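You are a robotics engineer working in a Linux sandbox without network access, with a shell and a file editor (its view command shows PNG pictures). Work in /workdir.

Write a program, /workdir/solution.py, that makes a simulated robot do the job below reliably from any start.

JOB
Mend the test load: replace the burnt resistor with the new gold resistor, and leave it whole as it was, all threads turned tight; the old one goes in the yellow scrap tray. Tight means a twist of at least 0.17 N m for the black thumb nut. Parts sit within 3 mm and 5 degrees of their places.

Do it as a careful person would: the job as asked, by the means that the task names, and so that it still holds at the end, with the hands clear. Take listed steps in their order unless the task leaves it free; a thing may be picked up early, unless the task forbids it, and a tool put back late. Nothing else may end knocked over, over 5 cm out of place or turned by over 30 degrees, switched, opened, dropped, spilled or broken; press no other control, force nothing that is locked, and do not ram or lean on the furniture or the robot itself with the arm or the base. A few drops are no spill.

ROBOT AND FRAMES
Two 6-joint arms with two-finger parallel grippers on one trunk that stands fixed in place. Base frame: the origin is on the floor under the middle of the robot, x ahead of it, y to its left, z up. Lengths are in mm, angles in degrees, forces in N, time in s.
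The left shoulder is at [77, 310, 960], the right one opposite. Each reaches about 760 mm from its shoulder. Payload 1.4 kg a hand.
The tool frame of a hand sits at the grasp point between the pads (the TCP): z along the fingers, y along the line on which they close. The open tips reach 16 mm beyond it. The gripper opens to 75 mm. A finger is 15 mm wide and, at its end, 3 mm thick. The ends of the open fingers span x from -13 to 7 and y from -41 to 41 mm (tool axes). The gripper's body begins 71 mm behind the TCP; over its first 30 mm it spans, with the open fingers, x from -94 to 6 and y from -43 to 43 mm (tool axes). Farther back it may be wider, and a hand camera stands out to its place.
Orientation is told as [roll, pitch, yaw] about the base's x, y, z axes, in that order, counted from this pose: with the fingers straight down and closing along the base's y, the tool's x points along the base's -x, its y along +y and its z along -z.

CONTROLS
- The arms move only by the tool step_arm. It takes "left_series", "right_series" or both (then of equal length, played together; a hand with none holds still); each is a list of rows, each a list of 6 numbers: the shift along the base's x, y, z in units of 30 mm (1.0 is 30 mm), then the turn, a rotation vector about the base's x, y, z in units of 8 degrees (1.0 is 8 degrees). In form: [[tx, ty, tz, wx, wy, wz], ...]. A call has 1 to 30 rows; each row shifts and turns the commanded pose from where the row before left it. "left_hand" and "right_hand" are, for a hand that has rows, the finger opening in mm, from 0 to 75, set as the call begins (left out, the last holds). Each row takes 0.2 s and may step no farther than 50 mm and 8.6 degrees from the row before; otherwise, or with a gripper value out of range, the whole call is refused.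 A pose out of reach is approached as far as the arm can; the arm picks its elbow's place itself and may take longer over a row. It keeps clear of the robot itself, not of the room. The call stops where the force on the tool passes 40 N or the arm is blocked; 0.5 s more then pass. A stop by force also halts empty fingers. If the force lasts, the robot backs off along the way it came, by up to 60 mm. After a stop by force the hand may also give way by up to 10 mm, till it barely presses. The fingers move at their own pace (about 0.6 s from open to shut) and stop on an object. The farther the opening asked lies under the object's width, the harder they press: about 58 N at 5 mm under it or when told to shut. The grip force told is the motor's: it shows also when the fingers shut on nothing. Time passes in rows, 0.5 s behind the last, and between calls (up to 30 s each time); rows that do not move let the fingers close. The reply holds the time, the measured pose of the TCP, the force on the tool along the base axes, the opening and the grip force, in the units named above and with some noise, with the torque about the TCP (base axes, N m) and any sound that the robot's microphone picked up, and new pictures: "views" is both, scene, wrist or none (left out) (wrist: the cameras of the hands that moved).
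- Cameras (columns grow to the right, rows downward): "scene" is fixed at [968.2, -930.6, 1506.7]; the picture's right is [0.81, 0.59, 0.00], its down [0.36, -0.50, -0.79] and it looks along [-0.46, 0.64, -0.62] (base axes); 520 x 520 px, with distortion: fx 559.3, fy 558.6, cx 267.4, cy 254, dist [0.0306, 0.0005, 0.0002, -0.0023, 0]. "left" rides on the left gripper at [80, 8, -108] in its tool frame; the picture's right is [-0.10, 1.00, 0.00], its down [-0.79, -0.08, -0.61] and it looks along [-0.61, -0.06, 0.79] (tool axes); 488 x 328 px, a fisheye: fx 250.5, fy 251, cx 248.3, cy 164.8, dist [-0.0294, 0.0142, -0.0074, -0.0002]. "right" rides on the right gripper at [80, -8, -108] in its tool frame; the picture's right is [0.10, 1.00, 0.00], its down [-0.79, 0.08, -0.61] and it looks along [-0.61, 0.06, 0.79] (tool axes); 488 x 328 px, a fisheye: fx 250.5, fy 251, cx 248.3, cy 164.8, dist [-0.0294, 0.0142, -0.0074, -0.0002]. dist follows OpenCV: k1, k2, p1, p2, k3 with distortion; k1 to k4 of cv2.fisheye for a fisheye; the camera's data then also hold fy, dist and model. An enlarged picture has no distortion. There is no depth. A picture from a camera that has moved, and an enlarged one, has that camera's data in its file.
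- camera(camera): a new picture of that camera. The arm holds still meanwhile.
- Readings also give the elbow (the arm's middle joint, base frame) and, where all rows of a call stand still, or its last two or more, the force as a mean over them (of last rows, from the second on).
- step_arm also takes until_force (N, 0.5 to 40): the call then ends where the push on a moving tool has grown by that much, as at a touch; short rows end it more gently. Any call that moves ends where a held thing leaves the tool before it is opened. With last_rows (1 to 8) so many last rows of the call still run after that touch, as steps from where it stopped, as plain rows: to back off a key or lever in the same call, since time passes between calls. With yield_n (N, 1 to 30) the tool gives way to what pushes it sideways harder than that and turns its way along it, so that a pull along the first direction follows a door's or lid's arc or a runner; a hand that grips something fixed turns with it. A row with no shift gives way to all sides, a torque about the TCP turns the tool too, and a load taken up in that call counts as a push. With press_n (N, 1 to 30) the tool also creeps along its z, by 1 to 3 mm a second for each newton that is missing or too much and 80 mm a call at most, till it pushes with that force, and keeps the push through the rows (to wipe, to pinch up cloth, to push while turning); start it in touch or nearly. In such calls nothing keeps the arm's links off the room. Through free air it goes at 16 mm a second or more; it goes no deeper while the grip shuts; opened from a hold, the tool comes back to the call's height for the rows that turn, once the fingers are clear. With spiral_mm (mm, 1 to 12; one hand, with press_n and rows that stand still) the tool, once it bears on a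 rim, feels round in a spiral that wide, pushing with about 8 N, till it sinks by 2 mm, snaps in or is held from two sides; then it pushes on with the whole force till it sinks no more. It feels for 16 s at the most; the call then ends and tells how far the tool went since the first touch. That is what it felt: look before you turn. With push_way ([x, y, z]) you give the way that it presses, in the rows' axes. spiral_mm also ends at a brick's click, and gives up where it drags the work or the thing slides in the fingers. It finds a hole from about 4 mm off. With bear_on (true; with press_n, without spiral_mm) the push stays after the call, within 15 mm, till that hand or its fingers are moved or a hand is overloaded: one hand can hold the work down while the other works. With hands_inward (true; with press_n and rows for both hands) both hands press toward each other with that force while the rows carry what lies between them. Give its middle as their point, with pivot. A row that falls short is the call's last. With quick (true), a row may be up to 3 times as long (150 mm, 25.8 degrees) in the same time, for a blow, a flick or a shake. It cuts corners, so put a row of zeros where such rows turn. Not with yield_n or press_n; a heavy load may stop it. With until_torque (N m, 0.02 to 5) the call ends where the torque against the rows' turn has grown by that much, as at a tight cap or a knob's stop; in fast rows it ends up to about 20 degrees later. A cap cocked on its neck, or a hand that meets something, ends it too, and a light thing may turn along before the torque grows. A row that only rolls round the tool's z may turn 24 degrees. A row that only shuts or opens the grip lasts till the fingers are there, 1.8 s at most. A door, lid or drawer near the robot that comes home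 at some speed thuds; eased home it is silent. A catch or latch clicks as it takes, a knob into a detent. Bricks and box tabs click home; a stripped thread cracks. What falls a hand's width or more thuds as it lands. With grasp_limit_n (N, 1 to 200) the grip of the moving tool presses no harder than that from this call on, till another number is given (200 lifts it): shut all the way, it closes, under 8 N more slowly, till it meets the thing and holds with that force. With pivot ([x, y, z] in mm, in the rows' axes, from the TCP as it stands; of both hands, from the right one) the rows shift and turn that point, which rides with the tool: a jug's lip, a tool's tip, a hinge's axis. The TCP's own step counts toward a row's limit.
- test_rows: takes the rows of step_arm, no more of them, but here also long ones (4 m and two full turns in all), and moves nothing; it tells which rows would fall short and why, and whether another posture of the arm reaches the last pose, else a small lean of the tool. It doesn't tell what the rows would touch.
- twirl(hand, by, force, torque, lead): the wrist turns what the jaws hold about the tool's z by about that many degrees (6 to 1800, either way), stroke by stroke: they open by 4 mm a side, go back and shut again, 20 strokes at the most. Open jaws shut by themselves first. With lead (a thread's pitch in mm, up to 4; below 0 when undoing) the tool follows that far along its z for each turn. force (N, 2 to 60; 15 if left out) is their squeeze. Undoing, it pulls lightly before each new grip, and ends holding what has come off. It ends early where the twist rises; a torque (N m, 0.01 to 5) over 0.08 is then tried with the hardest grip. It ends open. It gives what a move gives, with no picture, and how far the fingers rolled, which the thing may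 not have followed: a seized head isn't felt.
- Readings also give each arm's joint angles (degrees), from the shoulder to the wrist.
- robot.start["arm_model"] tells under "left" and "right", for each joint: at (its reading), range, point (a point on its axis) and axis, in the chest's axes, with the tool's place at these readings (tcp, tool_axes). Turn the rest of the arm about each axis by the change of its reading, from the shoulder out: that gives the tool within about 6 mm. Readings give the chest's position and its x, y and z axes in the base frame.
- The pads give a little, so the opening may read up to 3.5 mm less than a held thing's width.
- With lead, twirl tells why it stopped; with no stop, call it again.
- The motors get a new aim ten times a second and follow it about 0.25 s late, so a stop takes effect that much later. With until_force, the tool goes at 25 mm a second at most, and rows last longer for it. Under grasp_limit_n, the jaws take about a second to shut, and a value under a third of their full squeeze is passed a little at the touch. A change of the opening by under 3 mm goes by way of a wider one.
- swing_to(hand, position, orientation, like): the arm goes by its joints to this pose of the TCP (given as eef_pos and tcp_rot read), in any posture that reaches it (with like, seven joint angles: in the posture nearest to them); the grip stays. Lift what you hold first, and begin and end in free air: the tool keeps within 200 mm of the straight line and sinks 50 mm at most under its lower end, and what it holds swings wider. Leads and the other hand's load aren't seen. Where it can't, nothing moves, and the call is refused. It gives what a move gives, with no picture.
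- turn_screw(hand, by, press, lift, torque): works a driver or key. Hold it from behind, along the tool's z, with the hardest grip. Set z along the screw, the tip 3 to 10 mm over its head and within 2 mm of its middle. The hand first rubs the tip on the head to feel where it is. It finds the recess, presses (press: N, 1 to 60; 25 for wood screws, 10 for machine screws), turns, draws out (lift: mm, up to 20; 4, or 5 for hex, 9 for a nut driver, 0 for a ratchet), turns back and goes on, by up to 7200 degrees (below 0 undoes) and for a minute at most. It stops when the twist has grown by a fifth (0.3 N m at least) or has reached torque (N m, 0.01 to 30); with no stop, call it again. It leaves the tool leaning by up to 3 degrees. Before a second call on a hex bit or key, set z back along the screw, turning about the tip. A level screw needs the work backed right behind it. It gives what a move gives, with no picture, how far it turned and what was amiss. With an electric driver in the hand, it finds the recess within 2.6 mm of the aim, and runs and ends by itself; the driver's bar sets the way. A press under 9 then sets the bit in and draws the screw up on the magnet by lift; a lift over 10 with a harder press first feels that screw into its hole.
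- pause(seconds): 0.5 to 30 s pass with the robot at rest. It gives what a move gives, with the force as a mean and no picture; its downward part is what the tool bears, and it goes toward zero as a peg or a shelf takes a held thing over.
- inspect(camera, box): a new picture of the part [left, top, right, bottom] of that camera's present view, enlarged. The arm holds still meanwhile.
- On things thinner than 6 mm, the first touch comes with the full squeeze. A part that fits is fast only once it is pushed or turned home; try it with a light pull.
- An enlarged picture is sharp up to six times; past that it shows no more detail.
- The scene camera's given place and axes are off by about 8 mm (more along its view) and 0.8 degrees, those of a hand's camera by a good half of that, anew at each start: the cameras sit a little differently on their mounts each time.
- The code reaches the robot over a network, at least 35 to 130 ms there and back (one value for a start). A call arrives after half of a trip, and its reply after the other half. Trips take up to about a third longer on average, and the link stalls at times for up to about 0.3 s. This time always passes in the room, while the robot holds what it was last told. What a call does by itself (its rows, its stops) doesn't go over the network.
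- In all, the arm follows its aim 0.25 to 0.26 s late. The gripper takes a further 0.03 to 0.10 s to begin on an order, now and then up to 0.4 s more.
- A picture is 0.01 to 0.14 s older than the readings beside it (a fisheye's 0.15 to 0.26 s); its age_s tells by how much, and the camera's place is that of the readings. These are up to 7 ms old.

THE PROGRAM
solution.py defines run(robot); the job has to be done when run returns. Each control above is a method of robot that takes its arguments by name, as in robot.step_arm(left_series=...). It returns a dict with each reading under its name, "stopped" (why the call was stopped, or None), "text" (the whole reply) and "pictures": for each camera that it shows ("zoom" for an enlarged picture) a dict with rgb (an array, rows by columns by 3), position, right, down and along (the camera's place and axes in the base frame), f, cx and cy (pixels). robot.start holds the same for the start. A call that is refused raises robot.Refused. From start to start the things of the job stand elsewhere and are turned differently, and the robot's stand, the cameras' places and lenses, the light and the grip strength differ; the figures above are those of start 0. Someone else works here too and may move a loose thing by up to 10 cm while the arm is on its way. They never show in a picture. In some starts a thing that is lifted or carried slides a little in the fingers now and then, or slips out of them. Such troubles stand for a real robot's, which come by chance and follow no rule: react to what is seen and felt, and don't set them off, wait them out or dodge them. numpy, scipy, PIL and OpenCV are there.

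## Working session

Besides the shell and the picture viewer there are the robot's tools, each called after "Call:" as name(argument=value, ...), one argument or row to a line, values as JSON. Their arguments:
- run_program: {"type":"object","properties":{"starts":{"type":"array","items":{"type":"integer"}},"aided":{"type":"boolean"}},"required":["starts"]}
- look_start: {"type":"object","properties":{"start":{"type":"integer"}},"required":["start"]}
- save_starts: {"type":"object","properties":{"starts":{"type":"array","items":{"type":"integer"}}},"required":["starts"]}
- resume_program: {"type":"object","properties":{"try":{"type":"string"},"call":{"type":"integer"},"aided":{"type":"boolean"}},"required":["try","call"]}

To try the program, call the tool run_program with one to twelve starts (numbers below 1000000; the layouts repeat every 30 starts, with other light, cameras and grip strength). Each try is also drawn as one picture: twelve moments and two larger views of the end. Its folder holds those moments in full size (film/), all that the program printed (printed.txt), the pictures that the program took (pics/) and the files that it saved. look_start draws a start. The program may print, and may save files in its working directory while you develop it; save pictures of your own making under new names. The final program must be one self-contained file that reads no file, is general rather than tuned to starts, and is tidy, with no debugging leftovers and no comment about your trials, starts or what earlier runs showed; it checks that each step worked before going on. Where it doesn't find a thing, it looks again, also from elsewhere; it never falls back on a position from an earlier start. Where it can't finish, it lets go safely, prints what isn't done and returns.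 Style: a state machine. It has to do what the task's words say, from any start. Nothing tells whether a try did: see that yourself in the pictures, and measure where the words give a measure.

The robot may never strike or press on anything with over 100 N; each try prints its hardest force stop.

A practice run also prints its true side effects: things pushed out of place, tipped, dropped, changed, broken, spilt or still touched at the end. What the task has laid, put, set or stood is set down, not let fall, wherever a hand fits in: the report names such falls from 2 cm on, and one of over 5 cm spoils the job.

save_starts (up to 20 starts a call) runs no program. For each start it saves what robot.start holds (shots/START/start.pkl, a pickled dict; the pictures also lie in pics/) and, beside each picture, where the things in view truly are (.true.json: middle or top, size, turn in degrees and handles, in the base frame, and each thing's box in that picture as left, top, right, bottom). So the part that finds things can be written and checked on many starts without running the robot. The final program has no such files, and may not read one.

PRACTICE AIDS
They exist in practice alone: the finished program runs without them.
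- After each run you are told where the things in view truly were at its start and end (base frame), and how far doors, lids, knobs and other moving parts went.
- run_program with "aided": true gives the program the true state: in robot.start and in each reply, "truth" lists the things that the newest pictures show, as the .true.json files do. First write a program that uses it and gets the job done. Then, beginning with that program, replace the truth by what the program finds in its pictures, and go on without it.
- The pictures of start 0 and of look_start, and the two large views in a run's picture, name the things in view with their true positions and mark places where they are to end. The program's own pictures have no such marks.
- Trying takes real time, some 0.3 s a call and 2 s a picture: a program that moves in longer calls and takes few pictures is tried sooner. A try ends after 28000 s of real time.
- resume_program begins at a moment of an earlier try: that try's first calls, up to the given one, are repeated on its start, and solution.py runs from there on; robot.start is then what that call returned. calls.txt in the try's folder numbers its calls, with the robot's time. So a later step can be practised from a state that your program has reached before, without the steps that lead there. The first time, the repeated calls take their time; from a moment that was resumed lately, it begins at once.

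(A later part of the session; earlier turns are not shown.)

```bash
cd /workdir; cat src/d_view.py src/e_chain.py src/f_arm.py
```

```text
# ------------------------------------------------------------------ pictures

Fit = namedtuple("Fit", "pose support count information")


def camera_pose(picture):
    left, _, right = np.linalg.svd(np.array([picture["right"], picture["down"], picture["along"]], float).T)
    return pose(picture["position"], left @ right)


def sample(image, pixels, method=cv2.INTER_CUBIC):
    """The colours at an array of pixel positions."""
    grid = np.asarray(pixels, np.float32).reshape(len(pixels), -1, 2)
    return cv2.remap(image, grid, None, method, borderMode=cv2.BORDER_REPLICATE).reshape(*np.shape(pixels)[:-1], 4)


class View:
    """A picture of the hand camera, with the poses of camera and tool in the work frame."""

    def __init__(self, picture, width):
        self.image = np.dstack([picture["rgb"], np.min(picture["rgb"], 2)]).astype(np.float32)
        self.focal = np.array([picture["f"], picture.get("fy", picture["f"])], float)
        self.centre = np.array([picture["cx"], picture["cy"]], float)
        self.fisheye = np.asarray(picture["dist"], float) if picture.get("model") == "fisheye" else None
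        self.reading, self.hand = camera_pose(picture), Shape([GRIPPER_BODY, *finger_solids(width)])
        self.joints = self.camera = self.tool = None

    @property
    def eye(self):
        return self.camera[:3, 3]

    def bent(self, angle):
        return np.polyval(np.r_[self.fisheye[::-1], 1], angle * angle)

    def project(self, points):
        local = (np.atleast_2d(points) - self.eye) @ self.camera[:3, :3]
        if self.fisheye is None:
            return local[:, :2] / np.maximum(local[:, 2:], 1e-3) * self.focal + self.centre
        radius = np.hypot(local[:, 0], local[:, 1]) + 1e-9
        angle = np.minimum(np.arctan2(radius, local[:, 2]), 1.45)
        return local[:, :2] * (angle * self.bent(angle) / radius)[:, None] * self.focal + self.centre

    def on_plane(self, pixels, z):
        """Where the rays through these pixels meet the level z."""
        plane = (np.atleast_2d(pixels) - self.centre) / self.focal
        if self.fisheye is not None:
            angle = radius = np.hypot(*plane.T) + 1e-9
            for _ in range(6):
                angle = radius / self.bent(angle)
            plane = plane * (np.tan(np.minimum(angle, 1.5)) / radius)[:, None]
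        rays = np.c_[plane, np.ones(len(plane))] @ self.camera[:3, :3].T
        return self.eye + rays * ((z - self.eye[2]) / np.minimum(rays[:, 2], -1e-3))[:, None]

    def sees(self, points, others=()):
        """Tells for each point whether it is in the picture and hidden by neither the hand nor the others."""
        pixels = self.project(points)
        seen = (pixels > 3).all(1) & (pixels < np.array(self.image.shape[1::-1]) - 4).all(1)
        if self.fisheye is not None:
            seen &= np.hypot(*((pixels - self.centre) / self.focal).T) < 1.0
        toward = self.eye - points
        clear = points + 3 * toward / np.linalg.norm(toward, axis=1)[:, None]
        for shape, place, ends in [(self.hand, self.tool, points)] + [(*other, clear) for other in others]:
            back = inverse(place)
            seen[seen] = ~shape.hides(apply(back, self.eye), apply(back, ends[seen]), 1.0)
        return seen

    def colours(self, points):
        """The colours at an array of points."""
        return sample(self.image, self.project(points.reshape(-1, 3)).reshape(*points.shape[:-1], 2))

    def scale(self, point):
        """Pixels to the mm at this point."""
        return self.focal[0] / length(point - self.eye)

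    def visible_edges(self, shape, place, others, with_marks=True):
        rows = shape.edges(apply(inverse(place), self.eye), with_marks)
        return rows[self.sees(apply(place, rows[:, :3]), others)]

    def expected(self, rows, place):
        """Where the edge samples fall in the picture, and their outward normals there."""
        points = apply(place, rows[:, :3])
        pixels = self.project(points)
        way = self.project(points + .2 * rows[:, 3:6] @ place[:3, :3].T) - pixels
        out = self.project(points + .2 * rows[:, 6:9] @ place[:3, :3].T) - pixels
        normals = np.c_[-way[:, 1], way[:, 0]] / (np.hypot(*way.T)[:, None] + 1e-12)
        return pixels, normals * np.where((normals * out).sum(1) < 0, -1, 1)[:, None]

    def edges_near(self, pixels, normals, tints, reach):
        """Finds along each normal the place where the tint drops most."""
        span = max(2, round(reach / 5), round(self.focal[0] / 500))
        offsets = np.arange(-2 * round(reach) - span - 1, 2 * round(reach) + span + 2) / 2
        lines = pixels[:, None] + offsets[:, None] * normals[:, None]
        aside = np.c_[-normals[:, 1], normals[:, 0]][:, None] * span / 2
        profile = (sum(sample(self.image, lines + k * aside) for k in (-1, 0, 1)) * tints[:, None]).sum(2) / 3
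        drops, offsets = profile[:, :-2 * span] - profile[:, 2 * span:], offsets[span:-span]
        peaks = (drops[:, 1:-1] >= drops[:, :-2]) & (drops[:, 1:-1] >= drops[:, 2:])
        best = 1 + np.argmax(drops[:, 1:-1] * peaks * np.exp(-.5 * (offsets[1:-1] / reach) ** 2), 1)
        before, at, after = (drops[np.arange(len(best)), best + k] for k in (-1, 0, 1))
        fine = np.clip(.25 * (before - after) / np.minimum(before - 2 * at + after, -1e-6), -.5, .5)
        return pixels + (offsets[best] + fine)[:, None] * normals, (at > 3) & (at >= before) & (at >= after)

    def likely_places(self, rows, guess, search, turn):
        """The few poses, shifted by up to search and turned by up to turn, whose edges match the picture best."""
        middle = apply(guess, rows[:, :3].mean(0))
        stride = max(1.0, search * self.scale(middle) / 16)
        smooth = cv2.GaussianBlur(self.image, (0, 0), stride)
        steps = np.arange(-search * self.scale(middle), search * self.scale(middle) + .1, stride)
        shifts = np.stack(np.meshgrid(steps, steps), -1)
        to_space = np.linalg.pinv((self.project(middle + np.eye(3)) - self.project(middle)).T)
        turns = round(turn * np.ptp(rows[:, :2], axis=0).max() / 300)
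        peaks = []
        for depth, yaw in product((-.6, 0, .6), np.linspace(-turn, turn, 2 * turns + 1) if turns else [0]):
            place = pose(depth * search * unit(middle - self.eye)) @ about(middle, yaw * UP) @ guess
            pixels, normals = self.expected(rows, place)
            spots = pixels[:, None, None] + shifts
            inner, outer = (sample(smooth, spots + k * stride * normals[:, None, None], cv2.INTER_LINEAR) for k in (-1, 1))
            score = np.tanh(np.einsum("nijc,nc->nij", inner - outer, rows[:, 9:]) / 15).mean(0)
            score *= 1 - .1 * (shifts ** 2).sum(2) / steps[0] ** 2
            peaks += [(score[i, j], pose(to_space @ shifts[i, j]) @ place)
                      for i, j in np.argwhere(score >= cv2.dilate(score, np.ones((5, 5))))]
        return [place for _, place in sorted(peaks, key=lambda peak: -peak[0])[:4]]

    def refine(self, shape, place, guess, spread, others, reach):
        """Draws a shape's edges onto those in the picture that lie within reach."""
        prior, scale = np.diag(1 / np.square(spread)), self.scale(apply(place, shape.corners.mean(0)))
        finest = max(1.5, .5 * scale)
        for window in [*np.geomspace(max(reach * scale, finest), finest, 4 if reach < 3 else 8), finest]:
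            rows = self.visible_edges(shape, place, others, window <= max(2.5 * scale, finest + .01))
            if len(rows) < 8:
                return Fit(guess, 0.0, 0, np.zeros((6, 6)))
            pixels, normals = self.expected(rows, place)
            found, good = self.edges_near(pixels, normals, rows[:, 9:], window)
            for _ in range(3):
                points = apply(place, rows[:, :3])
                errors = ((self.project(points) - found) * normals).sum(1)
                rates = np.stack([((self.project(points + .01 * axis) - found) * normals).sum(1) - errors
                                  for axis in np.eye(3)], 1) / .01
                slopes = np.c_[rates, np.radians(np.cross(points - place[:3, 3], rates))]
                weights = good / (1 + (3 * errors / window) ** 2) ** 2 / (window / 3) ** 2
                information = slopes.T @ (slopes * weights[:, None])
                pull = slopes.T @ (weights * errors) + prior @ difference(guess, place)
                place = moved(place, -np.linalg.solve(information + prior, pull))
        matched = normals[good & (np.abs(errors) < .65 * finest)]
        shares = np.linalg.eigvals(np.linalg.solve(normals.T @ normals + np.eye(2), matched.T @ matched))
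        return Fit(place, float(shares.real.min()), len(matched), information)

    def fit(self, shape, guess, spread, others=(), search=0.0, turn=0.0, reach=1.5):
        """Fits a shape to the picture. spread: how far guess may be off, in its three shifts and three turns.

        The support of the result is the share of its edges that were found, in the direction where it is least.
        """
        rows = self.visible_edges(shape, guess, others)
        starts = [guess]
        if search and len(rows) >= 8:
            starts += self.likely_places(rows[::len(rows) // 150 + 1], guess, search, turn)
        return max((self.refine(shape, start, guess, spread, others, reach) for start in starts),
                   key=lambda fit: fit.support * fit.count / (1 + .02 * length(difference(guess, fit.pose) / spread) ** 2))


def best(fits):
    return max(fits, key=lambda fit: fit.support * fit.count, default=Fit(np.eye(4), 0.0, 0, np.zeros((6, 6))))


# ------------------------------------------------------------------ the arm's geometry

GRIP_POINT = np.array([-2.0, 0.0, 11.0])    # the middle of the pads' ends, in the tool frame
MOVING_JOINTS = [0, 1, 3, 4, 5, 6]
JOINT_RESERVE = np.array([[8, 8], [8, 8], [38, 25], [12, 12], [20, 20], [9, 9]])    # kept from the limits in plans


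def read_pose(reply, side):
    roll, pitch, yaw = reply[side + "_tcp_rot"]
    return pose(reply[side + "_eef_pos"], rot([0, 0, yaw]) @ rot([0, pitch, 0]) @ rot([roll, 0, 0]) @ FINGERS_DOWN)


def hand_at(point, yaw, lean, roll=0.0):
    """The tool pose with the pads' ends at a point; lean tips the wrist back, toward the camera's side."""
    turn = rot([0, 0, yaw]) @ rot([0, -lean, 0]) @ rot([roll, 0, 0]) @ FINGERS_DOWN
    return pose(point - turn @ GRIP_POINT, turn)


def hand_angles(tool):
    """Yaw, lean and roll of a tool pose."""
    turn = tool[:3, :3] @ FINGERS_DOWN
    return np.degrees([np.arctan2(turn[1, 0], turn[0, 0]), np.arcsin(turn[2, 0]), np.arctan2(turn[2, 1], turn[2, 2])])


def hand_above(tips, yaw, lean):
    """The tool pose over the origin that has the fingers' lowest corner at the height tips."""
    tool = hand_at(np.zeros(3), yaw, lean)
    return raised(tool, tips - apply(tool, [[6, 0, 16], [-6, 0, 16]])[:, 2].min())


class Chain:
    """An arm's joints as the motors read them, in the base frame."""

    def __init__(self, start, side):
        model = {key: np.array(value, float) for key, value in start["arm_model"][side].items()}
        chest = pose(start["chest position"], np.array(start["chest axes"], float).T)
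        self.zero, self.limits = model["at"][MOVING_JOINTS], model["range"][MOVING_JOINTS]
        self.points = apply(chest, model["point"][MOVING_JOINTS])
        self.axes = np.array([unit(chest[:3, :3] @ axis) for axis in model["axis"][MOVING_JOINTS]])
        self.tool = read_pose(start, side)

    def links(self, joints):
        result = [np.eye(4)]
        for point, axis, angle in zip(self.points, self.axes, joints - self.zero):
            result.append(result[-1] @ about(point, axis * angle))
        return result

    def place(self, joints):
        return self.links(joints)[-1] @ self.tool

    def bearing(self, p):
        x, y = p[:2, 3] - self.points[0, :2]
        return np.degrees(np.arctan2(y, x))

    def solve(self, target, joints=None):
        """The joint angles that reach a pose, nearest to the given ones; None if there are none."""
        if joints is None:
            swing = self.bearing(target) - self.bearing(self.tool)
            turns = np.array([swing, 0, 0, 0, 0, heading(target) - heading(self.tool) - swing])
            joints = wrap(self.zero + turns * np.sign(self.axes[:, 2]))
        for _ in range(15):
            links = np.array(self.links(joints))
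            tool = links[-1] @ self.tool
            error = difference(tool, target)
            if length(error) < .02:
                return joints
            axes = np.einsum("nij,nj->ni", links[:-1, :3, :3], self.axes)
            points = np.einsum("nij,nj->ni", links[:-1, :3, :3], self.points) + links[:-1, :3, 3]
            slopes = np.c_[np.radians(np.cross(axes, tool[:3, 3] - points)), axes].T
            step = np.linalg.solve(slopes.T @ slopes + 1e-4 * np.eye(6), slopes.T @ error)
            joints = joints + step / max(1, np.abs(step).max() / 25)
        return None

    def margin(self, joints, reserve=JOINT_RESERVE):
        """By how many degrees the joints stay within their range, less a reserve."""
        if joints is None:
            return -90.0
        return (np.c_[joints - self.limits[:, 0], self.limits[:, 1] - joints] - reserve).min()


class Calibration:
    """Tells where hand and camera truly are, from the joints' readings. It learns from pictures of the case.

    Its numbers are the offsets of the six joints, the shift and turn of the arm's base, the shift
    of the hand on the wrist and the turn of the camera on the hand. The anchor takes up the rest,
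    so that the latest sighting is met exactly.
    """

    def __init__(self, start, side):
        self.chain = Chain(start, side)
        self.nominal_mount = inverse(self.chain.tool) @ camera_pose(start["pictures"][side])
        self.origin, self.anchor, self.camera_shift = np.eye(4), np.eye(4), np.zeros(3)
        self.spread = np.repeat([3.0, 25.0, 2.5, 2.5, 0.5], [6, 3, 3, 3, 3])
        self.numbers = np.zeros(18)
        self.sightings = []

    def base(self, numbers):
        return self.origin @ pose(numbers[6:9]) @ about(self.chain.points[0], numbers[9:12])

    def mount(self, numbers):
        return about(GRIP_POINT, numbers[15:]) @ pose(self.camera_shift) @ self.nominal_mount

    def tool(self, joints):
        numbers = self.numbers
        return self.anchor @ self.base(numbers) @ self.chain.place(joints + numbers[:6]) @ pose(numbers[12:15])

    def joints_for(self, tool, near=None):
        numbers = self.numbers
        target = inverse(self.anchor @ self.base(numbers)) @ tool @ pose(-numbers[12:15])
        joints = self.chain.solve(target, None if near is None else near + numbers[:6])
        return None if joints is None else joints - numbers[:6]

    def place(self, view):
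        view.tool = self.tool(view.joints)
        view.camera = view.tool @ self.mount(self.numbers)
        return view

    def learn(self, view, fit, place):
        """Takes in that the thing of this fit truly has the given pose."""
        noise = np.diag(np.repeat([0.7, 0.2], 3) ** 2) + 4 * inverse(fit.information + 1e-4 * np.eye(6))
        seen = inverse(view.camera) @ fit.pose
        known = [np.abs(sighting[0] - view.joints).max() < 6 for sighting in self.sightings]
        if sum(known) < 2:
            self.sightings.append((view.joints, seen, place, inverse(np.linalg.cholesky(noise))))
            self.update()
        self.anchor = np.eye(4)
        self.anchor = place @ inverse(self.tool(view.joints) @ self.mount(self.numbers) @ seen)
        self.place(view)

    def errors(self, numbers):
        base, hand = self.base(numbers), pose(numbers[12:15]) @ self.mount(numbers)
        return np.concatenate([weight @ difference(place, base @ self.chain.place(joints + numbers[:6]) @ hand @ seen)
                               for joints, seen, place, weight in self.sightings])

    def update(self):
        """Fits the numbers to all sightings; those that disagree with the rest count less."""
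        errors = self.errors(self.numbers)
        slopes = np.stack([self.errors(self.numbers + step) - errors for step in .05 * np.eye(18)], 1) / .05
        step, weights = np.zeros(18), np.ones(len(errors))
        for _ in range(5):
            step = -np.linalg.solve(slopes.T @ (slopes * weights[:, None]) + np.diag(self.spread ** -2),
                                    slopes.T @ (weights * errors) + self.numbers / self.spread ** 2)
            weights = 1 / np.sqrt(1 + ((errors + slopes @ step) / 2) ** 2)
        self.numbers = self.numbers + step


# ------------------------------------------------------------------ moving and looking

JOINT_DRAG = np.array([0.17, 0.17, 0.25, 0.4, 0.35, 0.35])    # how far friction lets each joint trail its command


class Arm:
    """One arm with its gripper and camera. Poses are in the work frame."""

    def __init__(self, robot, side):
        self.robot, self.side = robot, side
        self.calibration = Calibration(robot.start, side)
        self.chain = self.calibration.chain
        self.lens = View(robot.start["pictures"][side], 0)
        self.lead, self.sounds = np.zeros(6), []
        self.note(robot.start)
        self.adopt()

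    def note(self, reply):
        side = self.side
        told = np.array(reply[side + "_joint angles"], float)[MOVING_JOINTS]
        exact = self.chain.solve(read_pose(reply, side), told)
        self.joints = told if exact is None else exact
        self.width, self.squeeze = reply[side + "_width"], reply[side + "_grip_force"]
        self.force, self.moment = np.array(reply[side + "_wrist_force"]), np.array(reply[side + "_moment"])
        self.sounds += re.findall("snap|pop|crack", str(reply.get("heard")))

    def adopt(self):
        """Takes the place where the arm has come to rest for the one that it was sent to."""
        self.aim, self.command = self.joints, self.chain.place(self.joints + self.lead)

    @property
    def tool(self):
        return self.calibration.tool(self.joints)

    @property
    def point(self):
        return apply(self.tool, GRIP_POINT)

    @property
    def foot(self):
        """A point on the axis round which the whole arm swings."""
        return apply(self.calibration.origin, self.chain.points[0])

    def bearing(self, point):
        x, y = (point - self.foot)[:2]
        return np.degrees(np.arctan2(y, x))

    def reaches(self, *targets):
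        return all(self.chain.margin(self.calibration.joints_for(target)) >= 0 for target in targets)

    def over(self, point, turn=0.0):
        """A pose to look from: at the point or as near to it as the arm gets, leaning no more than it must."""
        back = unit((self.foot - point) * [1, 1, 0])
        for short, lean in product(range(0, 400, 25), (8, 16, 24)):
            target = hand_at(point + short * back, self.bearing(point) + turn, lean)
            if self.reaches(target):
                return target
        raise Setback("no place to look from is in reach")

    def joints_at(self, target, near):
        joints = self.calibration.joints_for(target, near)
        if self.chain.margin(joints, 0) < -2:
            raise Setback("a pose on the way is out of reach")
        return joints

    def drive(self, plan, opening=None, **options):
        """Runs through joint angles, one set a row. Each joint is led by its drag."""
        aim, lead, command, rows = self.aim, self.lead, self.command, []
        for joints in plan:
            aim, lead = joints, np.clip(lead + 4 * (joints - aim), -JOINT_DRAG, JOINT_DRAG)
            change = difference(command, self.chain.place(aim + lead))
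            count = int(max(length(change[:3]) / 48, length(change[3:]) / 8.2) / (3 if "quick" in options else 1)) + 1
            step = np.r_[(change[:3] / count).round(1), (change[3:] / count).round(2)]
            command = moved(command, count * step)
            rows += [(step / np.repeat([30, 8], 3)).tolist()] * count
        if opening is not None:
            options[self.side + "_hand"] = float(opening)
        for first in range(0, len(rows), 30):
            reply = self.robot.step_arm(**{self.side + "_series": rows[first:first + 30]}, **options)
            self.note(reply)
            if reply["stopped"]:
                self.lead = np.zeros(6)
                self.adopt()
                raise Setback("the arm was stopped: " + reply["stopped"])
        self.aim, self.lead, self.command = aim, lead, command

    def play(self, path, opening=None, wait=0, **options):
        """Runs through poses, one a row, after some rows at rest."""
        plan = [self.aim] * (wait + 1)
        for target in path:
            plan.append(self.joints_at(target, plan[-1]))
        self.drive(plan[1:], opening, **options)

    def path(self, start, end, step, turn=6.5):
        """Poses from start to end, in steps of so many mm and degrees; the wrist turns the way that it can."""
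        ends = []
        for tool in (start, end):
            point, angles = apply(tool, GRIP_POINT), hand_angles(tool)
            angles[0] = self.bearing(point) + wrap(angles[0] - self.bearing(point))
            ends.append(np.r_[point, angles])
        change = ends[1] - ends[0]
        count = int(max(length(change[:3]) / step, np.abs(change[3:]).sum() / turn)) + 1
        return [hand_at(p[:3], *p[3:]) for p in np.linspace(*ends, count + 1)[1:]]

    def go(self, *targets, step=30.0, **options):
        """Moves through free air."""
        stops = [self.calibration.tool(self.aim), *targets]
        legs = [self.path(a, b, step) for a, b in zip(stops, stops[1:]) if length(difference(a, b)) > .01]
        self.play([tool for leg in legs for tool in leg + leg[-1:]], **options)
        if length(self.point - apply(targets[-1], GRIP_POINT)) > 12:
            self.adopt()
            raise Setback("the arm did not get where it was sent")

    def settle(self, target, tolerance=.8):
        """Comes down to a pose exactly. Each joint arrives from one side, so that its play always lies the same way."""
        joints = self.joints_at(target, self.aim)
        run_up = self.joints_at(raised(target, 5), joints) - joints
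        run_up += np.where(run_up < -.03, -.5, .5)
        for _ in range(3):
            self.drive([joints + share * run_up for share in (1, 1, .7, .4, .15, 0)])
            self.adopt()
            if length(self.point - apply(target, GRIP_POINT)) < tolerance:
                return

    def feel(self, height, step, give):
        """Moves straight up or down by a height, unless the hand comes to trail by give. Tells whether it got there."""
        start, before = self.calibration.tool(self.aim), self.point[2]
        for part in np.linspace(0, height, int(abs(height) / step) + 2)[1:]:
            self.play([raised(start, part - np.sign(height) * min(step, abs(height)) * rest) for rest in (.3, 0)])
            if (before + part - self.point[2]) * np.sign(height) > give:
                return False
        return True

    def relax(self):
        """Takes the push off whatever the hand touches."""
        self.aim, self.lead = self.joints, np.zeros(6)
        self.drive([self.aim] * 2)

    def shut(self, force):
        self.play([], 0, wait=6, grasp_limit_n=force)

    def open(self, width):
        for _ in range(3):
            self.play([], width, wait=2)
            if abs(self.width - width) < 2:
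                return

    def view(self, picture):
        view = View(picture, self.width)
        exact = self.chain.solve(view.reading @ inverse(self.calibration.nominal_mount), self.joints)
        view.joints = self.joints if exact is None else exact
        return self.calibration.place(view)

    def look(self):
        """The camera's whole picture."""
        return self.view(self.robot.camera(camera=self.side)["pictures"][self.side])

    def look_at(self, points, border=8.0):
        """An enlarged picture of what lies within border of these points."""
        self.lens.joints = self.joints
        lens = self.calibration.place(self.lens)
        size = np.array(lens.image.shape[1::-1])
        pixels = np.clip(lens.project(points), 0, size)
        half = np.minimum(np.maximum(np.ptp(pixels, axis=0) / 2 + border * lens.scale(points.mean(0)), 36), size / 2)
        middle = np.clip((pixels.min(0) + pixels.max(0)) / 2, half, size - half)
        box = [int(value) for value in np.r_[middle - half, middle + half]]
        return self.view(self.robot.inspect(camera=self.side, box=box)["pictures"]["zoom"])
```

```bash
cd /workdir; cat src/g_bench.py src/h_swing.py
```

```text
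# ------------------------------------------------------------------ the things on the bench

def is_red(r, g, b):
    return (r > 1.7 * g) & (r > 1.7 * b) & (r > 50)


def is_gold(r, g, b):
    return (r > 1.7 * b) & (g > 1.45 * b) & (g > .55 * r) & (r > 50)


def is_teal(r, g, b):
    return (g > 1.3 * r) & (b > 1.3 * r)


def is_dark(r, g, b):
    brightest = np.maximum(r, np.maximum(g, b))
    return brightest < .6 * cv2.medianBlur(np.clip(brightest, 0, 255).astype(np.uint8), 41)


def patches(mask):
    """The rows and columns of each connected patch of a mask, the largest first."""
    count, labels = cv2.connectedComponents(mask.astype(np.uint8))
    return [np.argwhere(labels == 1 + index) for index in np.argsort(-np.bincount(labels.ravel())[1:])[:30]]


def outline_of(points, shape):
    """Middle and size of the least rectangle round level points, and the heading that lays a shape along it."""
    middle, size, angle = cv2.minAreaRect(points[:, :2].astype(np.float32))
    extent = np.ptp(shape.corners, axis=0)
    return np.array(middle), np.sort(size), wrap(angle + 90 * ((size[0] > size[1]) != (extent[0] > extent[1])), 180)


def misfit(shape, a, b):
    """How far, at most, a shape's corners lie apart in two poses: sideways and in height."""
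    shifts = apply(a, shape.corners) - apply(b, shape.corners)
    return np.hypot(*shifts[:, :2].T).max(), np.abs(shifts[:, 2]).max()


def rolled(place, angle, yaw=0.0):
    """A resistor's pose after a roll about its long axis and a turn about its own upright."""
    return place @ about(10 * UP, [angle, 0, 0]) @ flat(0, 0, 0, yaw)


def label_of(view, place):
    """The print on a resistor's label, with a mean of zero and a norm of one."""
    grid = np.stack(np.meshgrid(np.arange(-22, 22.1, .5), np.arange(-5, 5.1, .5), [20.5]), -1)[:, :, 0]
    ink = cv2.GaussianBlur(view.colours(apply(place, grid))[..., :2].sum(2), (0, 0), 1.6)
    return unit(ink - ink.mean() + 1e-6)


Grip = namedtuple("Grip", "yaw width opening tips")    # tips: their height over the part's underside
Way = namedtuple("Way", "cost grip hold")              # hold: the part's pose in the tool frame
Goal = namedtuple("Goal", "cost pose")


class Part:
    """A loose thing. entry: how far it rises from its seat before it is free. support: what a fit of it must have."""

    def __init__(self, name, shape, colour, support, grips=(), seat=None, entry=0.0):
        self.name, self.shape, self.colour, self.support, self.grips = name, shape, colour, support, grips
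        self.seat, self.entry, self.seated = seat, entry, seat is not None
        self.place, self.hold = seat, None


MAP_STEP = 2.0
MAP = np.stack(np.meshgrid(np.arange(-200, 201, MAP_STEP), np.arange(-360, 551, MAP_STEP), indexing="ij"), -1)
OFF_BOARD = (np.abs(MAP - [-10, 0]) - [85, 235]).max(2)
LOOKOUTS = ((-30, 150), (-30, -100), (-90, 20), (0, 300), (70, 60), (50, -200), (-90, 250), (-90, -200))
LEVELS = (BOARD_TOP, 0.0, SOCKET_FLOOR, SINK_SEAT, NUT_SEAT)
LEANS = (22, 15, 29, 8, 36, -24, -34)


class Bench:
    """Knows where the things are, looks for them and plans the hand's way among them."""

    def __init__(self, arm):
        self.arm, self.case, self.label = arm, case_shape(()), None
        across = [Grip(yaw, 18, 32, 8.5) for yaw in (0, 180)]
        along = [Grip(yaw, 56, 72, 4) for yaw in (-90, 90)]
        self.nuts = [Part(f"{name} thumb nut", NUT, is_dark, .4, [Grip(yaw, 24, 44, 3.5) for yaw in range(0, 360, 30)],
                          flat(0, side * STUD_Y, NUT_SEAT), STUD_TOP - NUT_SEAT)
                     for name, side in (("left", 1), ("right", -1))]
        self.cover = Part("cover", COVER, is_red, .6, [Grip(yaw, 56, 72, 7.5) for yaw in (0, 180)],
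                          flat(0, 0, COVER_SEAT), STUD_TOP - COVER_SEAT)
        self.sink = Part("heat sink", SINK, is_dark, .25, [Grip(yaw, 36, 54, 3.5) for yaw in (-90, 90)],
                         flat(0, 0, SINK_SEAT), STUD_TOP - SINK_SEAT)
        self.burnt = Part("burnt resistor", BURNT, is_dark, .3, across + along, None, SOCKET_RIM - SOCKET_FLOOR)
        self.spare = Part("new resistor", RESISTOR, is_gold, .45, across + along, None, SOCKET_RIM - SOCKET_FLOOR)
        self.tray = Part("scrap tray", TRAY_OUTLINE, is_gold, .5)
        self.parts = [*self.nuts, self.cover, self.sink, self.burnt, self.spare, self.tray]

    def where(self, part):
        return part.place if part.hold is None else self.arm.tool @ part.hold

    def others(self, part=None):
        """The shapes and poses of the case and of all known things but this one."""
        return [(self.case, np.eye(4))] + [(TRAY if other is self.tray else other.shape, self.where(other))
                                           for other in self.parts if other is not part and other.place is not None]

    # ---- seeing

    def sight_case(self, search=4.0):
        """Corrects the calibration by a look at the cover, or at the case while that is open."""
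        if self.cover.seated:
            shape, place, others = COVER, self.cover.seat, self.others(self.cover)
        else:
            shape, place, others = self.case, np.eye(4), self.others()[1:]
        for reach in (search, search + 12):
            view = self.arm.look_at(apply(place, shape.corners), reach + 4)
            fit = view.fit(shape, place, [6, 6, 6, 2, 2, 2], others, reach, reach / 4, 1.5 + reach / 8)
            if fit.support > .6 and fit.count > 70:
                self.arm.calibration.learn(view, fit, place)
                return view
        raise Setback("the case does not show where it should be")

    def sight_stud(self, nut):
        """Sets a nut's seat by its stud, which has play in the cover's hole."""
        view = self.sight_case(8)
        fit = view.fit(STUD, nut.seat, [2, 2, .05, .05, .05, .05], [(nut.shape, self.where(nut))], 2.5)
        if fit.support > .4:
            nut.seat = flat(*fit.pose[:2, 3], NUT_SEAT)

    def fitted(self, part, view, guess, search, slant):
        """A part's fit to a picture. slant: by how many degrees it may lean otherwise than guessed."""
        spread, others = [search, search, 2 + slant / 2, slant, slant, max(search, slant)], self.others(part)
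        if part is not self.spare or part.hold is not None or part.seated:
            return view.fit(part.shape, guess, spread, others, search, 0 if part.shape is NUT else search)
        block = view.fit(BLOCK, guess, spread, others, search, search, 2.5)
        if self.label is None or block.support < .3:
            return block
        place = max((rolled(block.pose, *turn) for turn in product((0, 90, -90, 180), (0, 180))),
                    key=lambda place: self.likeness(view, place))
        return view.fit(RESISTOR, place, [2, 2, 2, 3, 3, 3], others)

    def likeness(self, view, place):
        """How well the new resistor's label agrees with a pose. A face that can't be seen may bear it."""
        if unit(view.eye - apply(place, 20 * UP)) @ place[:3, 2] < .25:
            return .4 + .05 * place[2, 2]
        return max((label_of(view, place @ pose([x, y, 0])) * self.label).sum()
                   for x, y in product((-1.5, 0, 1.5), (-1, 0, 1)))

    def see(self, part, search=5.0):
        """Measures a part's pose near the one that it is thought to have. Returns the view."""
        guess = self.where(part)
        level = part.hold is None and tilt(resting(part)) < .1
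        for reach, slant in ((search, .7 if level else 3), (search + 10, 12)):
            view = self.arm.look_at(apply(guess, part.shape.corners), reach + 6)
            fit = self.fitted(part, view, guess, reach, slant)
            if fit.support > part.support and fit.count > 20:
                self.take(part, view, fit)
                return view
        raise Setback(f"the {part.name} does not show where it should be")

    def take(self, part, view, fit):
        """Notes a part's fitted pose. One that lies nearly level is taken to lie level, a small one on its ground."""
        part.place, small = fit.pose, part.shape in (NUT, RESISTOR, BURNT)
        if part.hold is not None:
            part.hold = inverse(view.tool) @ fit.pose
        elif tilt(resting(part)) < (5 if small else 2):
            middle = apply(fit.pose, part.shape.corners.mean(0))
            part.place = about(middle, np.degrees(np.cross(resting(part)[:3, 2], UP))) @ fit.pose
            ground = BOARD_TOP * (BOARD.gaps(np.array([[*middle[:2], 4]]))[0] < 0)
            over, ray = apply(part.place, part.shape.corners)[:, 2].min() - ground, middle - view.eye
            if small and abs(over) < 6.5:
                part.place = pose(-over * ray / ray[2]) @ part.place

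    def look_down_on(self, point, height=160.0, square=False):
        """Brings the camera over a point: facing away from the arm's foot, or square to the work frame."""
        point = np.r_[point[:2], height]
        yaw = 0.0 if square else self.arm.bearing(point)
        spot = point - 55 * rot([0, 0, yaw])[:, 0]
        empty = all(part.hold is None for part in self.parts)
        self.travel(self.arm.over(spot, yaw - self.arm.bearing(spot)), 0 if empty and square else None)

    def ground(self, view, level, others=()):
        """The bench as seen from straight above: red, green and blue at a level, and where that level shows."""
        points = np.dstack([MAP, np.full(MAP.shape[:2], level)])
        return view.colours(points).transpose(2, 0, 1)[:3], view.sees(points.reshape(-1, 3), others).reshape(MAP.shape[:2])

    def guesses(self, part, view):
        """For each patch of the part's colour and about its size, the poses that the part may have."""
        size = np.sort(np.ptp(part.shape.corners, axis=0)[:2])
        half = part.shape.corners[:, 2].max() / 2
        known = [(TRAY_OUTLINE if shape is TRAY and part is not self.burnt else shape, place)
                 for shape, place in self.others(part) if shape is not self.case or part is self.tray]
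        colours, seen = self.ground(view, BOARD_TOP + half, [(shape, place) for shape, place in known
                                                             if shape is not COVER or part.shape is not NUT])
        found = []
        for patch in patches(cv2.morphologyEx((part.colour(*colours) & seen).astype(np.uint8), cv2.MORPH_CLOSE, None)):
            middle, extent, yaw = outline_of(MAP[tuple(patch.T)], part.shape)
            if (extent > .6 * size).all() and (extent < 1.25 * size + 25).all():
                pixel = view.project(np.r_[middle, BOARD_TOP + half])
                spots = [view.on_plane(pixel, level + half)[0] - half * UP for level in LEVELS]
                places = [flat(*spot, yaw) for spot in spots if spot[2] < 10 or (np.abs(spot[:2]) < [55, 95]).all()]
                found.append((np.abs(np.log(extent / (size + 4))).sum(), places))
        return [places for _, places in sorted(found, key=lambda item: item[0])[:4]]

    def find(self, part, first):
        """Looks for a part near a first spot, and then all over the bench."""
        part.place, part.seated = None, False
        for spot in [first, *sorted(LOOKOUTS, key=lambda spot: length(np.subtract(first, spot)))]:
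            self.look_down_on(spot)
            for places in self.guesses(part, self.arm.look()):
                view = self.arm.look_at(np.vstack([apply(place, part.shape.corners) for place in places]), 20)
                fit = best(self.fitted(part, view, place, 10, 12) for place in places)
                if fit.support > part.support and fit.count > 20:
                    self.take(part, view, fit)
                    return self.judge_seat(part, view)
        raise Setback(f"the {part.name} is not to be found")

    def locate(self, part):
        """Makes sure where a part lies, and whether it is in its seat."""
        if part.place is not None:
            self.look_down_on(part.place[:2, 3], part.place[2, 3] + 90)
            with suppress(Setback):
                if (np.abs(part.place[:2, 3]) < [50, 90]).all():
                    view = self.sight_case(8)
                    if part is self.burnt and part.seated and self.is_sooty(view, part.seat):
                        return
                return self.judge_seat(part, self.see(part, 8))
        self.find(part, LOOKOUTS[0] if part.place is None else part.place[:2, 3])

    def is_sooty(self, view, place):
        """Whether the top of a resistor at this place is much darker than those of the sound ones."""
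        top = np.stack(np.meshgrid(np.linspace(-24, 24, 13), np.linspace(-6, 6, 5), [20]), -1)[:, :, 0]
        shades = [np.median(view.colours(apply(flat(0, y, SOCKET_FLOOR), top))[..., 1]) for y in SOCKET_YS]
        return np.median(view.colours(apply(place, top))[..., 1]) < .45 * max(shades)

    def judge_seat(self, part, view):
        """Notes whether a part just seen is in its seat; for a nut, whether it is on its stud and how high."""
        if part.seat is None:
            return
        middle = part.shape.corners.mean(0)
        ray, target = apply(part.place, middle) - view.eye, apply(part.seat, middle)
        if part.shape is NUT:
            nearest = view.eye + ray * ((target - view.eye)[:2] @ ray[:2]) / (ray[:2] @ ray[:2])
            part.seated = length((nearest - target)[:2]) < 2.5 and -2 < nearest[2] - target[2] < THREAD_LENGTH + 1.2
            place = raised(part.seat, nearest[2] - target[2])
        else:
            depth = np.clip(length(target - view.eye) - length(ray), -2.5, 2.5)
            sideways, upward = min(misfit(part.shape, pose(depth * unit(ray)) @ part.place, part.seat @ flat(0, 0, 0, turn))
                                   for turn in (0, 180))
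            part.seated, place = sideways < 2.5 and upward < 2, part.seat
        if part.seated:
            part.place = place

    def read_sockets(self):
        """Tells the burnt resistor from the sound ones by the ends that show beside the heat sink."""
        view = self.sight_case(8)
        end = np.stack(np.meshgrid(np.linspace(-26, -21, 4), np.linspace(-5, 5, 5), [SINK_SEAT]), -1)[:, :, 0]
        golds = [np.mean(view.colours(end + [0, y, 0]) @ GOLD) for y in SOCKET_YS]
        sound = [y for y, gold in zip(SOCKET_YS, golds) if gold > .5 * max(golds)]
        if len(sound) != len(SOCKET_YS) - 1:
            raise Setback("the burnt resistor is not to be told from the others")
        self.case = case_shape(sound)
        self.burnt.seat = self.burnt.place = self.spare.seat = flat(0, SOCKET_YS[np.argmin(golds)], SOCKET_FLOOR)
        self.burnt.seated = True

    def read_label(self):
        """Notes how the labels of the sound resistors read."""
        view = self.sight_case(8)
        self.label = unit(sum(label_of(view, flat(0, y, SOCKET_FLOOR)) for y in SOCKET_YS if y != self.spare.seat[1, 3]))

    # ---- planning

    def free_ground(self, view):
        """For the board's top and for the table, where a part may reach: bare ground, and a little over the board's edge."""
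        colours, seen = self.ground(view, BOARD_TOP)
        teal = cv2.morphologyEx(is_teal(*colours).astype(np.uint8), cv2.MORPH_CLOSE, np.ones((5, 5))) > 0
        board = seen & np.where(OFF_BOARD < -6, teal, OFF_BOARD < 14)
        colours, seen = self.ground(view, 0.0)
        shades = np.log(np.stack([cv2.GaussianBlur(colour, (0, 0), 1) for colour in np.maximum(colours, 0)]) + 20)
        plain = (np.max([np.hypot(*np.gradient(shade)) for shade in shades], 0) < .07) & (np.ptp(shades, axis=0) < .25)
        table = seen & plain & (OFF_BOARD > 0) & (np.abs(MAP[..., 0] + 10) < 105) & (MAP[..., 1] > 0)
        return {BOARD_TOP: cv2.erode(board.astype(np.uint8), np.ones((5, 5))) > 0,
                0.0: cv2.erode(table.astype(np.uint8), np.ones((13, 13))) > 0}

    def attitudes(self, part):
        """The ways, each with its cost, in which a part may be set down.

        The new resistor is to come nearer to the way it goes in. If it lies on a side, it is rolled so far that
        it tips over when let go, or else laid where the hand can roll it.
        """
        if part is not self.spare:
            return [Goal(0, flat(0, 0, 0, yaw)) for yaw in (range(0, 360, 30) if part.shape is NUT else (0, 90, -90))]
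        roll = np.degrees(np.arctan2(part.place[2, 1], part.place[2, 2]))
        if abs(roll) < 45:
            return [Goal(abs(yaw) / 10 + 20 * (abs(yaw) > 60), flat(0, 0, 0, yaw)) for yaw in range(-180, 180, 20)]
        lying = 90 * round(roll / 90)
        return [Goal(cost + abs(yaw) / 30, flat(0, 0, 0, yaw) @ pose(rotation=rot([lying - by * np.sign(roll), 0, 0])))
                for cost, by, yaws in ((0, 70, range(-180, 180, 20)), (8, 60, range(-180, 180, 20)), (60, 0, (0, 180)))
                for yaw in yaws]

    def parking(self, part):
        """Free places near the case where a part can be set down."""
        self.look_down_on((-45, 90 if part.shape is NUT else 240), 190, square=True)
        free, goals = self.free_ground(self.arm.look()), []
        open_ground = np.ones(MAP.shape[:2], np.uint8)
        for other in self.parts:
            if other is not part and other.place is not None and not other.seated:
                cv2.fillConvexPoly(open_ground, footprint(apply(other.place, other.shape.corners)[:, :2] - MAP[0, 0]), 0)
        elbow_room = 22 * (part is self.spare)
        room = cv2.distanceTransform(open_ground, cv2.DIST_L2, 5) * MAP_STEP - elbow_room
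        room[(np.abs(MAP) < np.add([60, 106], elbow_room)).all(2)] = 0
        for (cost, attitude), (level, bare) in product(self.attitudes(part), free.items()):
            corners = apply(attitude, part.shape.corners)
            kernel = cv2.fillConvexPoly(np.zeros((111, 111), np.uint8), footprint(corners[:, :2] + 55 * MAP_STEP), 1)
            gaps = cv2.erode(room * bare, kernel, borderValue=0)
            fits = (gaps > 8) & ((OFF_BOARD < -18) | (level == 0))
            spots = MAP[fits]
            costs = cost + np.hypot(*spots.T) / 20 + np.maximum(25 - gaps[fits], 0) / 2 + 8 * (level == 0)
            for _ in range(5):
                if len(spots):
                    spot = spots[np.argmin(costs)]
                    goals.append(Goal(costs.min(), pose([*spot, level - corners[:, 2].min()]) @ attitude))
                    apart = np.hypot(*(spots - spot).T) > 25
                    spots, costs = spots[apart], costs[apart]
        return goals

    def tray_places(self):
        """Where the burnt resistor can lie in the tray."""
        places = [flat(x, y, TRAY_FLOOR, yaw) for x, y, yaw in product((0, -18, 18), (0, -15, 15), range(0, 360, 15))]
        return [Goal(length(place[:2, 3]) / 5, self.tray.place @ place)
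                for place in places if (np.abs(apply(place, BURNT.corners)[:, :2]) < [50, 35]).all()]

    def is_in_tray(self, part):
        return (np.abs(apply(inverse(self.tray.place) @ part.place, 10 * UP) - [0, 0, 14]) < [50, 35, 10]).all()

    def is_aside(self, part):
        """Whether a part lies low and clear of the case."""
        return part.place[2, 3] < 14 and BRACKETS.gaps(apply(part.place, part.shape.probes()) * [1, 1, 0] + 14 * UP).min() > 2

    def clearance(self, tool, width, part=None, carried=None):
        """The least gap between the hand, with what it carries, and all things but one part."""
        points = apply(tool, hand_probes(round(width)))
        if carried is not None:
            points = np.vstack([points, apply(tool @ carried.hold, carried.shape.probes())])
        points = points[points[:, 2] < max(100, points[:, 2].min() + 1)]
        things = [(BOARD, np.eye(4)), (BRACKETS, np.eye(4)), *self.others(part)]
        return min(points[:, 2].min(), *(shape.gaps(apply(inverse(place), points)).min() for shape, place in things))

    def allows(self, tool, grip, part):
        """Whether the hand can come down to a pose, with its fingers open."""
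        return self.arm.reaches(tool, raised(tool, 45)) and self.clearance(raised(tool, 3), grip.opening, part) > 2.5

    def strain(self, tool):
        yaw, lean, _ = hand_angles(tool)
        return (wrap(yaw - self.arm.bearing(tool[:3, 3])) / 40) ** 2 + abs(lean - LEANS[0]) / 4 + 15 * (lean < 0)

    def ways_to_hold(self, part):
        """The holds that the hand can take on a part where it lies."""
        tools = [(grip, resting(part) @ hand_above(grip.tips, grip.yaw, lean)) for grip, lean in product(part.grips, LEANS)]
        return [Way(self.strain(tool), grip, inverse(tool) @ part.place)
                for grip, tool in tools if self.allows(tool, grip, part)]

    def choose(self, part, ways, goals):
        """The easiest way to hold and the goal pose that go together; None for both if there are none."""
        pairs = [(way, goal, goal.pose @ inverse(way.hold)) for way, goal in product(ways, goals)]
        pairs.sort(key=lambda pair: pair[0].cost + pair[1].cost + self.strain(pair[2]))
        return next(((way, goal.pose) for way, goal, tool in pairs[:2000] if self.allows(tool, way.grip, part)),
                    (None, None))

    def travel(self, target, opening=None):
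        """Moves to a pose, as low over the things in between as is safe."""
        arm = self.arm
        carried = next((part for part in self.parts if part.hold is not None), None)
        heights = [apply(tool, GRIP_POINT)[2] for tool in (arm.tool, target)]
        for level in np.arange(min(heights), 130, 12).tolist() + [130]:
            corners = [raised(tool, max(level - height, 0)) for tool, height in zip((arm.tool, target), heights)]
            if all(self.clearance(tool, max(arm.width, opening or 0), carried, carried) > 12
                   for tool in arm.path(*corners, 15, 15)):
                break
        arm.go(*corners, target, opening=opening)


def resting(part):
    """A part's pose; for a resistor, rolled so that the face that it lies on counts as its underside."""
    angles = (0, 90, -90, 180) if part.shape in (RESISTOR, BURNT) else (0,)
    return min((rolled(part.place, angle) for angle in angles), key=tilt)


def footprint(points):
    """The outline of points, in cells of the map."""
    return cv2.convexHull(np.round(points[:, ::-1] / MAP_STEP).astype(np.int32))


@cache
def hand_probes(width):
    return np.vstack([Shape(finger_solids(width)).probes(4), Shape([GRIPPER_BODY, CAMERA_BODY]).probes(12)])


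# ------------------------------------------------------------------ turning a nut

class Swing:
    """The hand's arc round a stud, from its low to its high yaw. A rise is the nut's height over its seat.

    The camera tells at both ends and in the middle where the stud lies for the arm in that posture.
    """

    def __init__(self, bench, nut, leans=(20, 24, 28, 32, 36)):
        self.bench, self.arm, self.nut, self.sightings = bench, bench.arm, nut, {}
        self.grip = nut.grips[0]
        ranges = {lean: self.range(hand_above(self.grip.tips, 0, lean)) for lean in leans}
        lean = max(leans, key=lambda lean: np.ptp(ranges[lean]) - 3 * lean)
        self.hand, (self.low, self.high) = hand_above(self.grip.tips, 0, lean), ranges[lean]
        if self.high - self.low < 40:
            raise Setback("the hand has no room to turn the nut")

    def range(self, hand):
        centre, ends = self.nut.seat[:3, 3], []
        for way in (-10, 10):
            yaw = self.arm.bearing(centre)
            for _ in range(10):
                yaw += way * self.bench.allows(flat(*centre, yaw + way) @ hand, self.grip, self.nut)
            ends.append(yaw)
        spare = max(ends[1] - ends[0] - 180, 0) / 2
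        return ends[0] + spare, ends[1] - spare

    def poses(self, yaws, rises):
        centres = [(self.arm.calibration.tool(joints) @ seen)[:3, 3] for joints, seen in self.sightings.values()]
        terms = np.polyfit(list(self.sightings), centres, 2) if len(centres) == 3 else [self.nut.seat[:3, 3]]
        return [flat(*(np.polyval(terms, yaw) + rise * UP), yaw) @ self.hand for yaw, rise in zip(yaws, rises)]

    def at(self, yaw, rise):
        return self.poses([yaw], [rise])[0]

    def sight(self, yaw):
        view = self.bench.sight_case(6)
        self.sightings[yaw] = view.joints, inverse(view.tool) @ self.nut.seat

    def measure(self, start, end, rise, opening=None):
        """Runs through the arc without touching the nut, and comes back to its start."""
        self.bench.travel(self.at(start, rise + 25), opening)
        self.bench.sight_case(8)
        for yaw in (start, (start + end) / 2, end):
            self.arm.go(self.at(yaw, rise))
            self.sight(yaw)
        self.arm.go(self.at(start, rise))

    def arc(self, start, end, rises, step):
        count = int(np.ceil(abs(end - start) / step)) + 1
        return self.poses(np.linspace(start, end, count)[1:], np.linspace(*rises, count)[1:])

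    def stroke(self, start, end, rise, force):
        """Grips the nut and turns it, following the thread. Returns its new rise."""
        new = float(np.clip(rise + (end - start) / 360 * THREAD_PITCH, 0, THREAD_LENGTH))
        self.arm.play(self.arc(start, end, (rise, new), 22), 0, wait=5, quick=True, grasp_limit_n=force)
        if abs(self.arm.width - self.grip.width) > 4:
            raise Setback("the fingers lost the nut")
        self.nut.place = raised(self.nut.seat, new)
        return new

    def back(self, start, end, rise):
        """Lets go of the nut and swings back."""
        self.arm.play(self.arc(end, start, (rise, rise), 22), self.grip.opening - 4, wait=2, quick=True)

    def rise_seen(self):
        self.bench.sight_case()
        self.bench.judge_seat(self.nut, self.bench.see(self.nut))
        if not self.nut.seated:
            raise Setback("the nut is not on its stud")
        return float(np.clip(self.nut.place[2, 3] - NUT_SEAT, 0, THREAD_LENGTH))

    def twist(self):
        """The twist that the hand puts on the nut, clockwise."""
        turn = self.arm.calibration.origin[:3, :3]
        lever = (self.arm.tool[:3, 3] - self.nut.seat[:3, 3]) / 1000
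        return (turn @ self.arm.moment + np.cross(lever, turn @ self.arm.force))[2]
```

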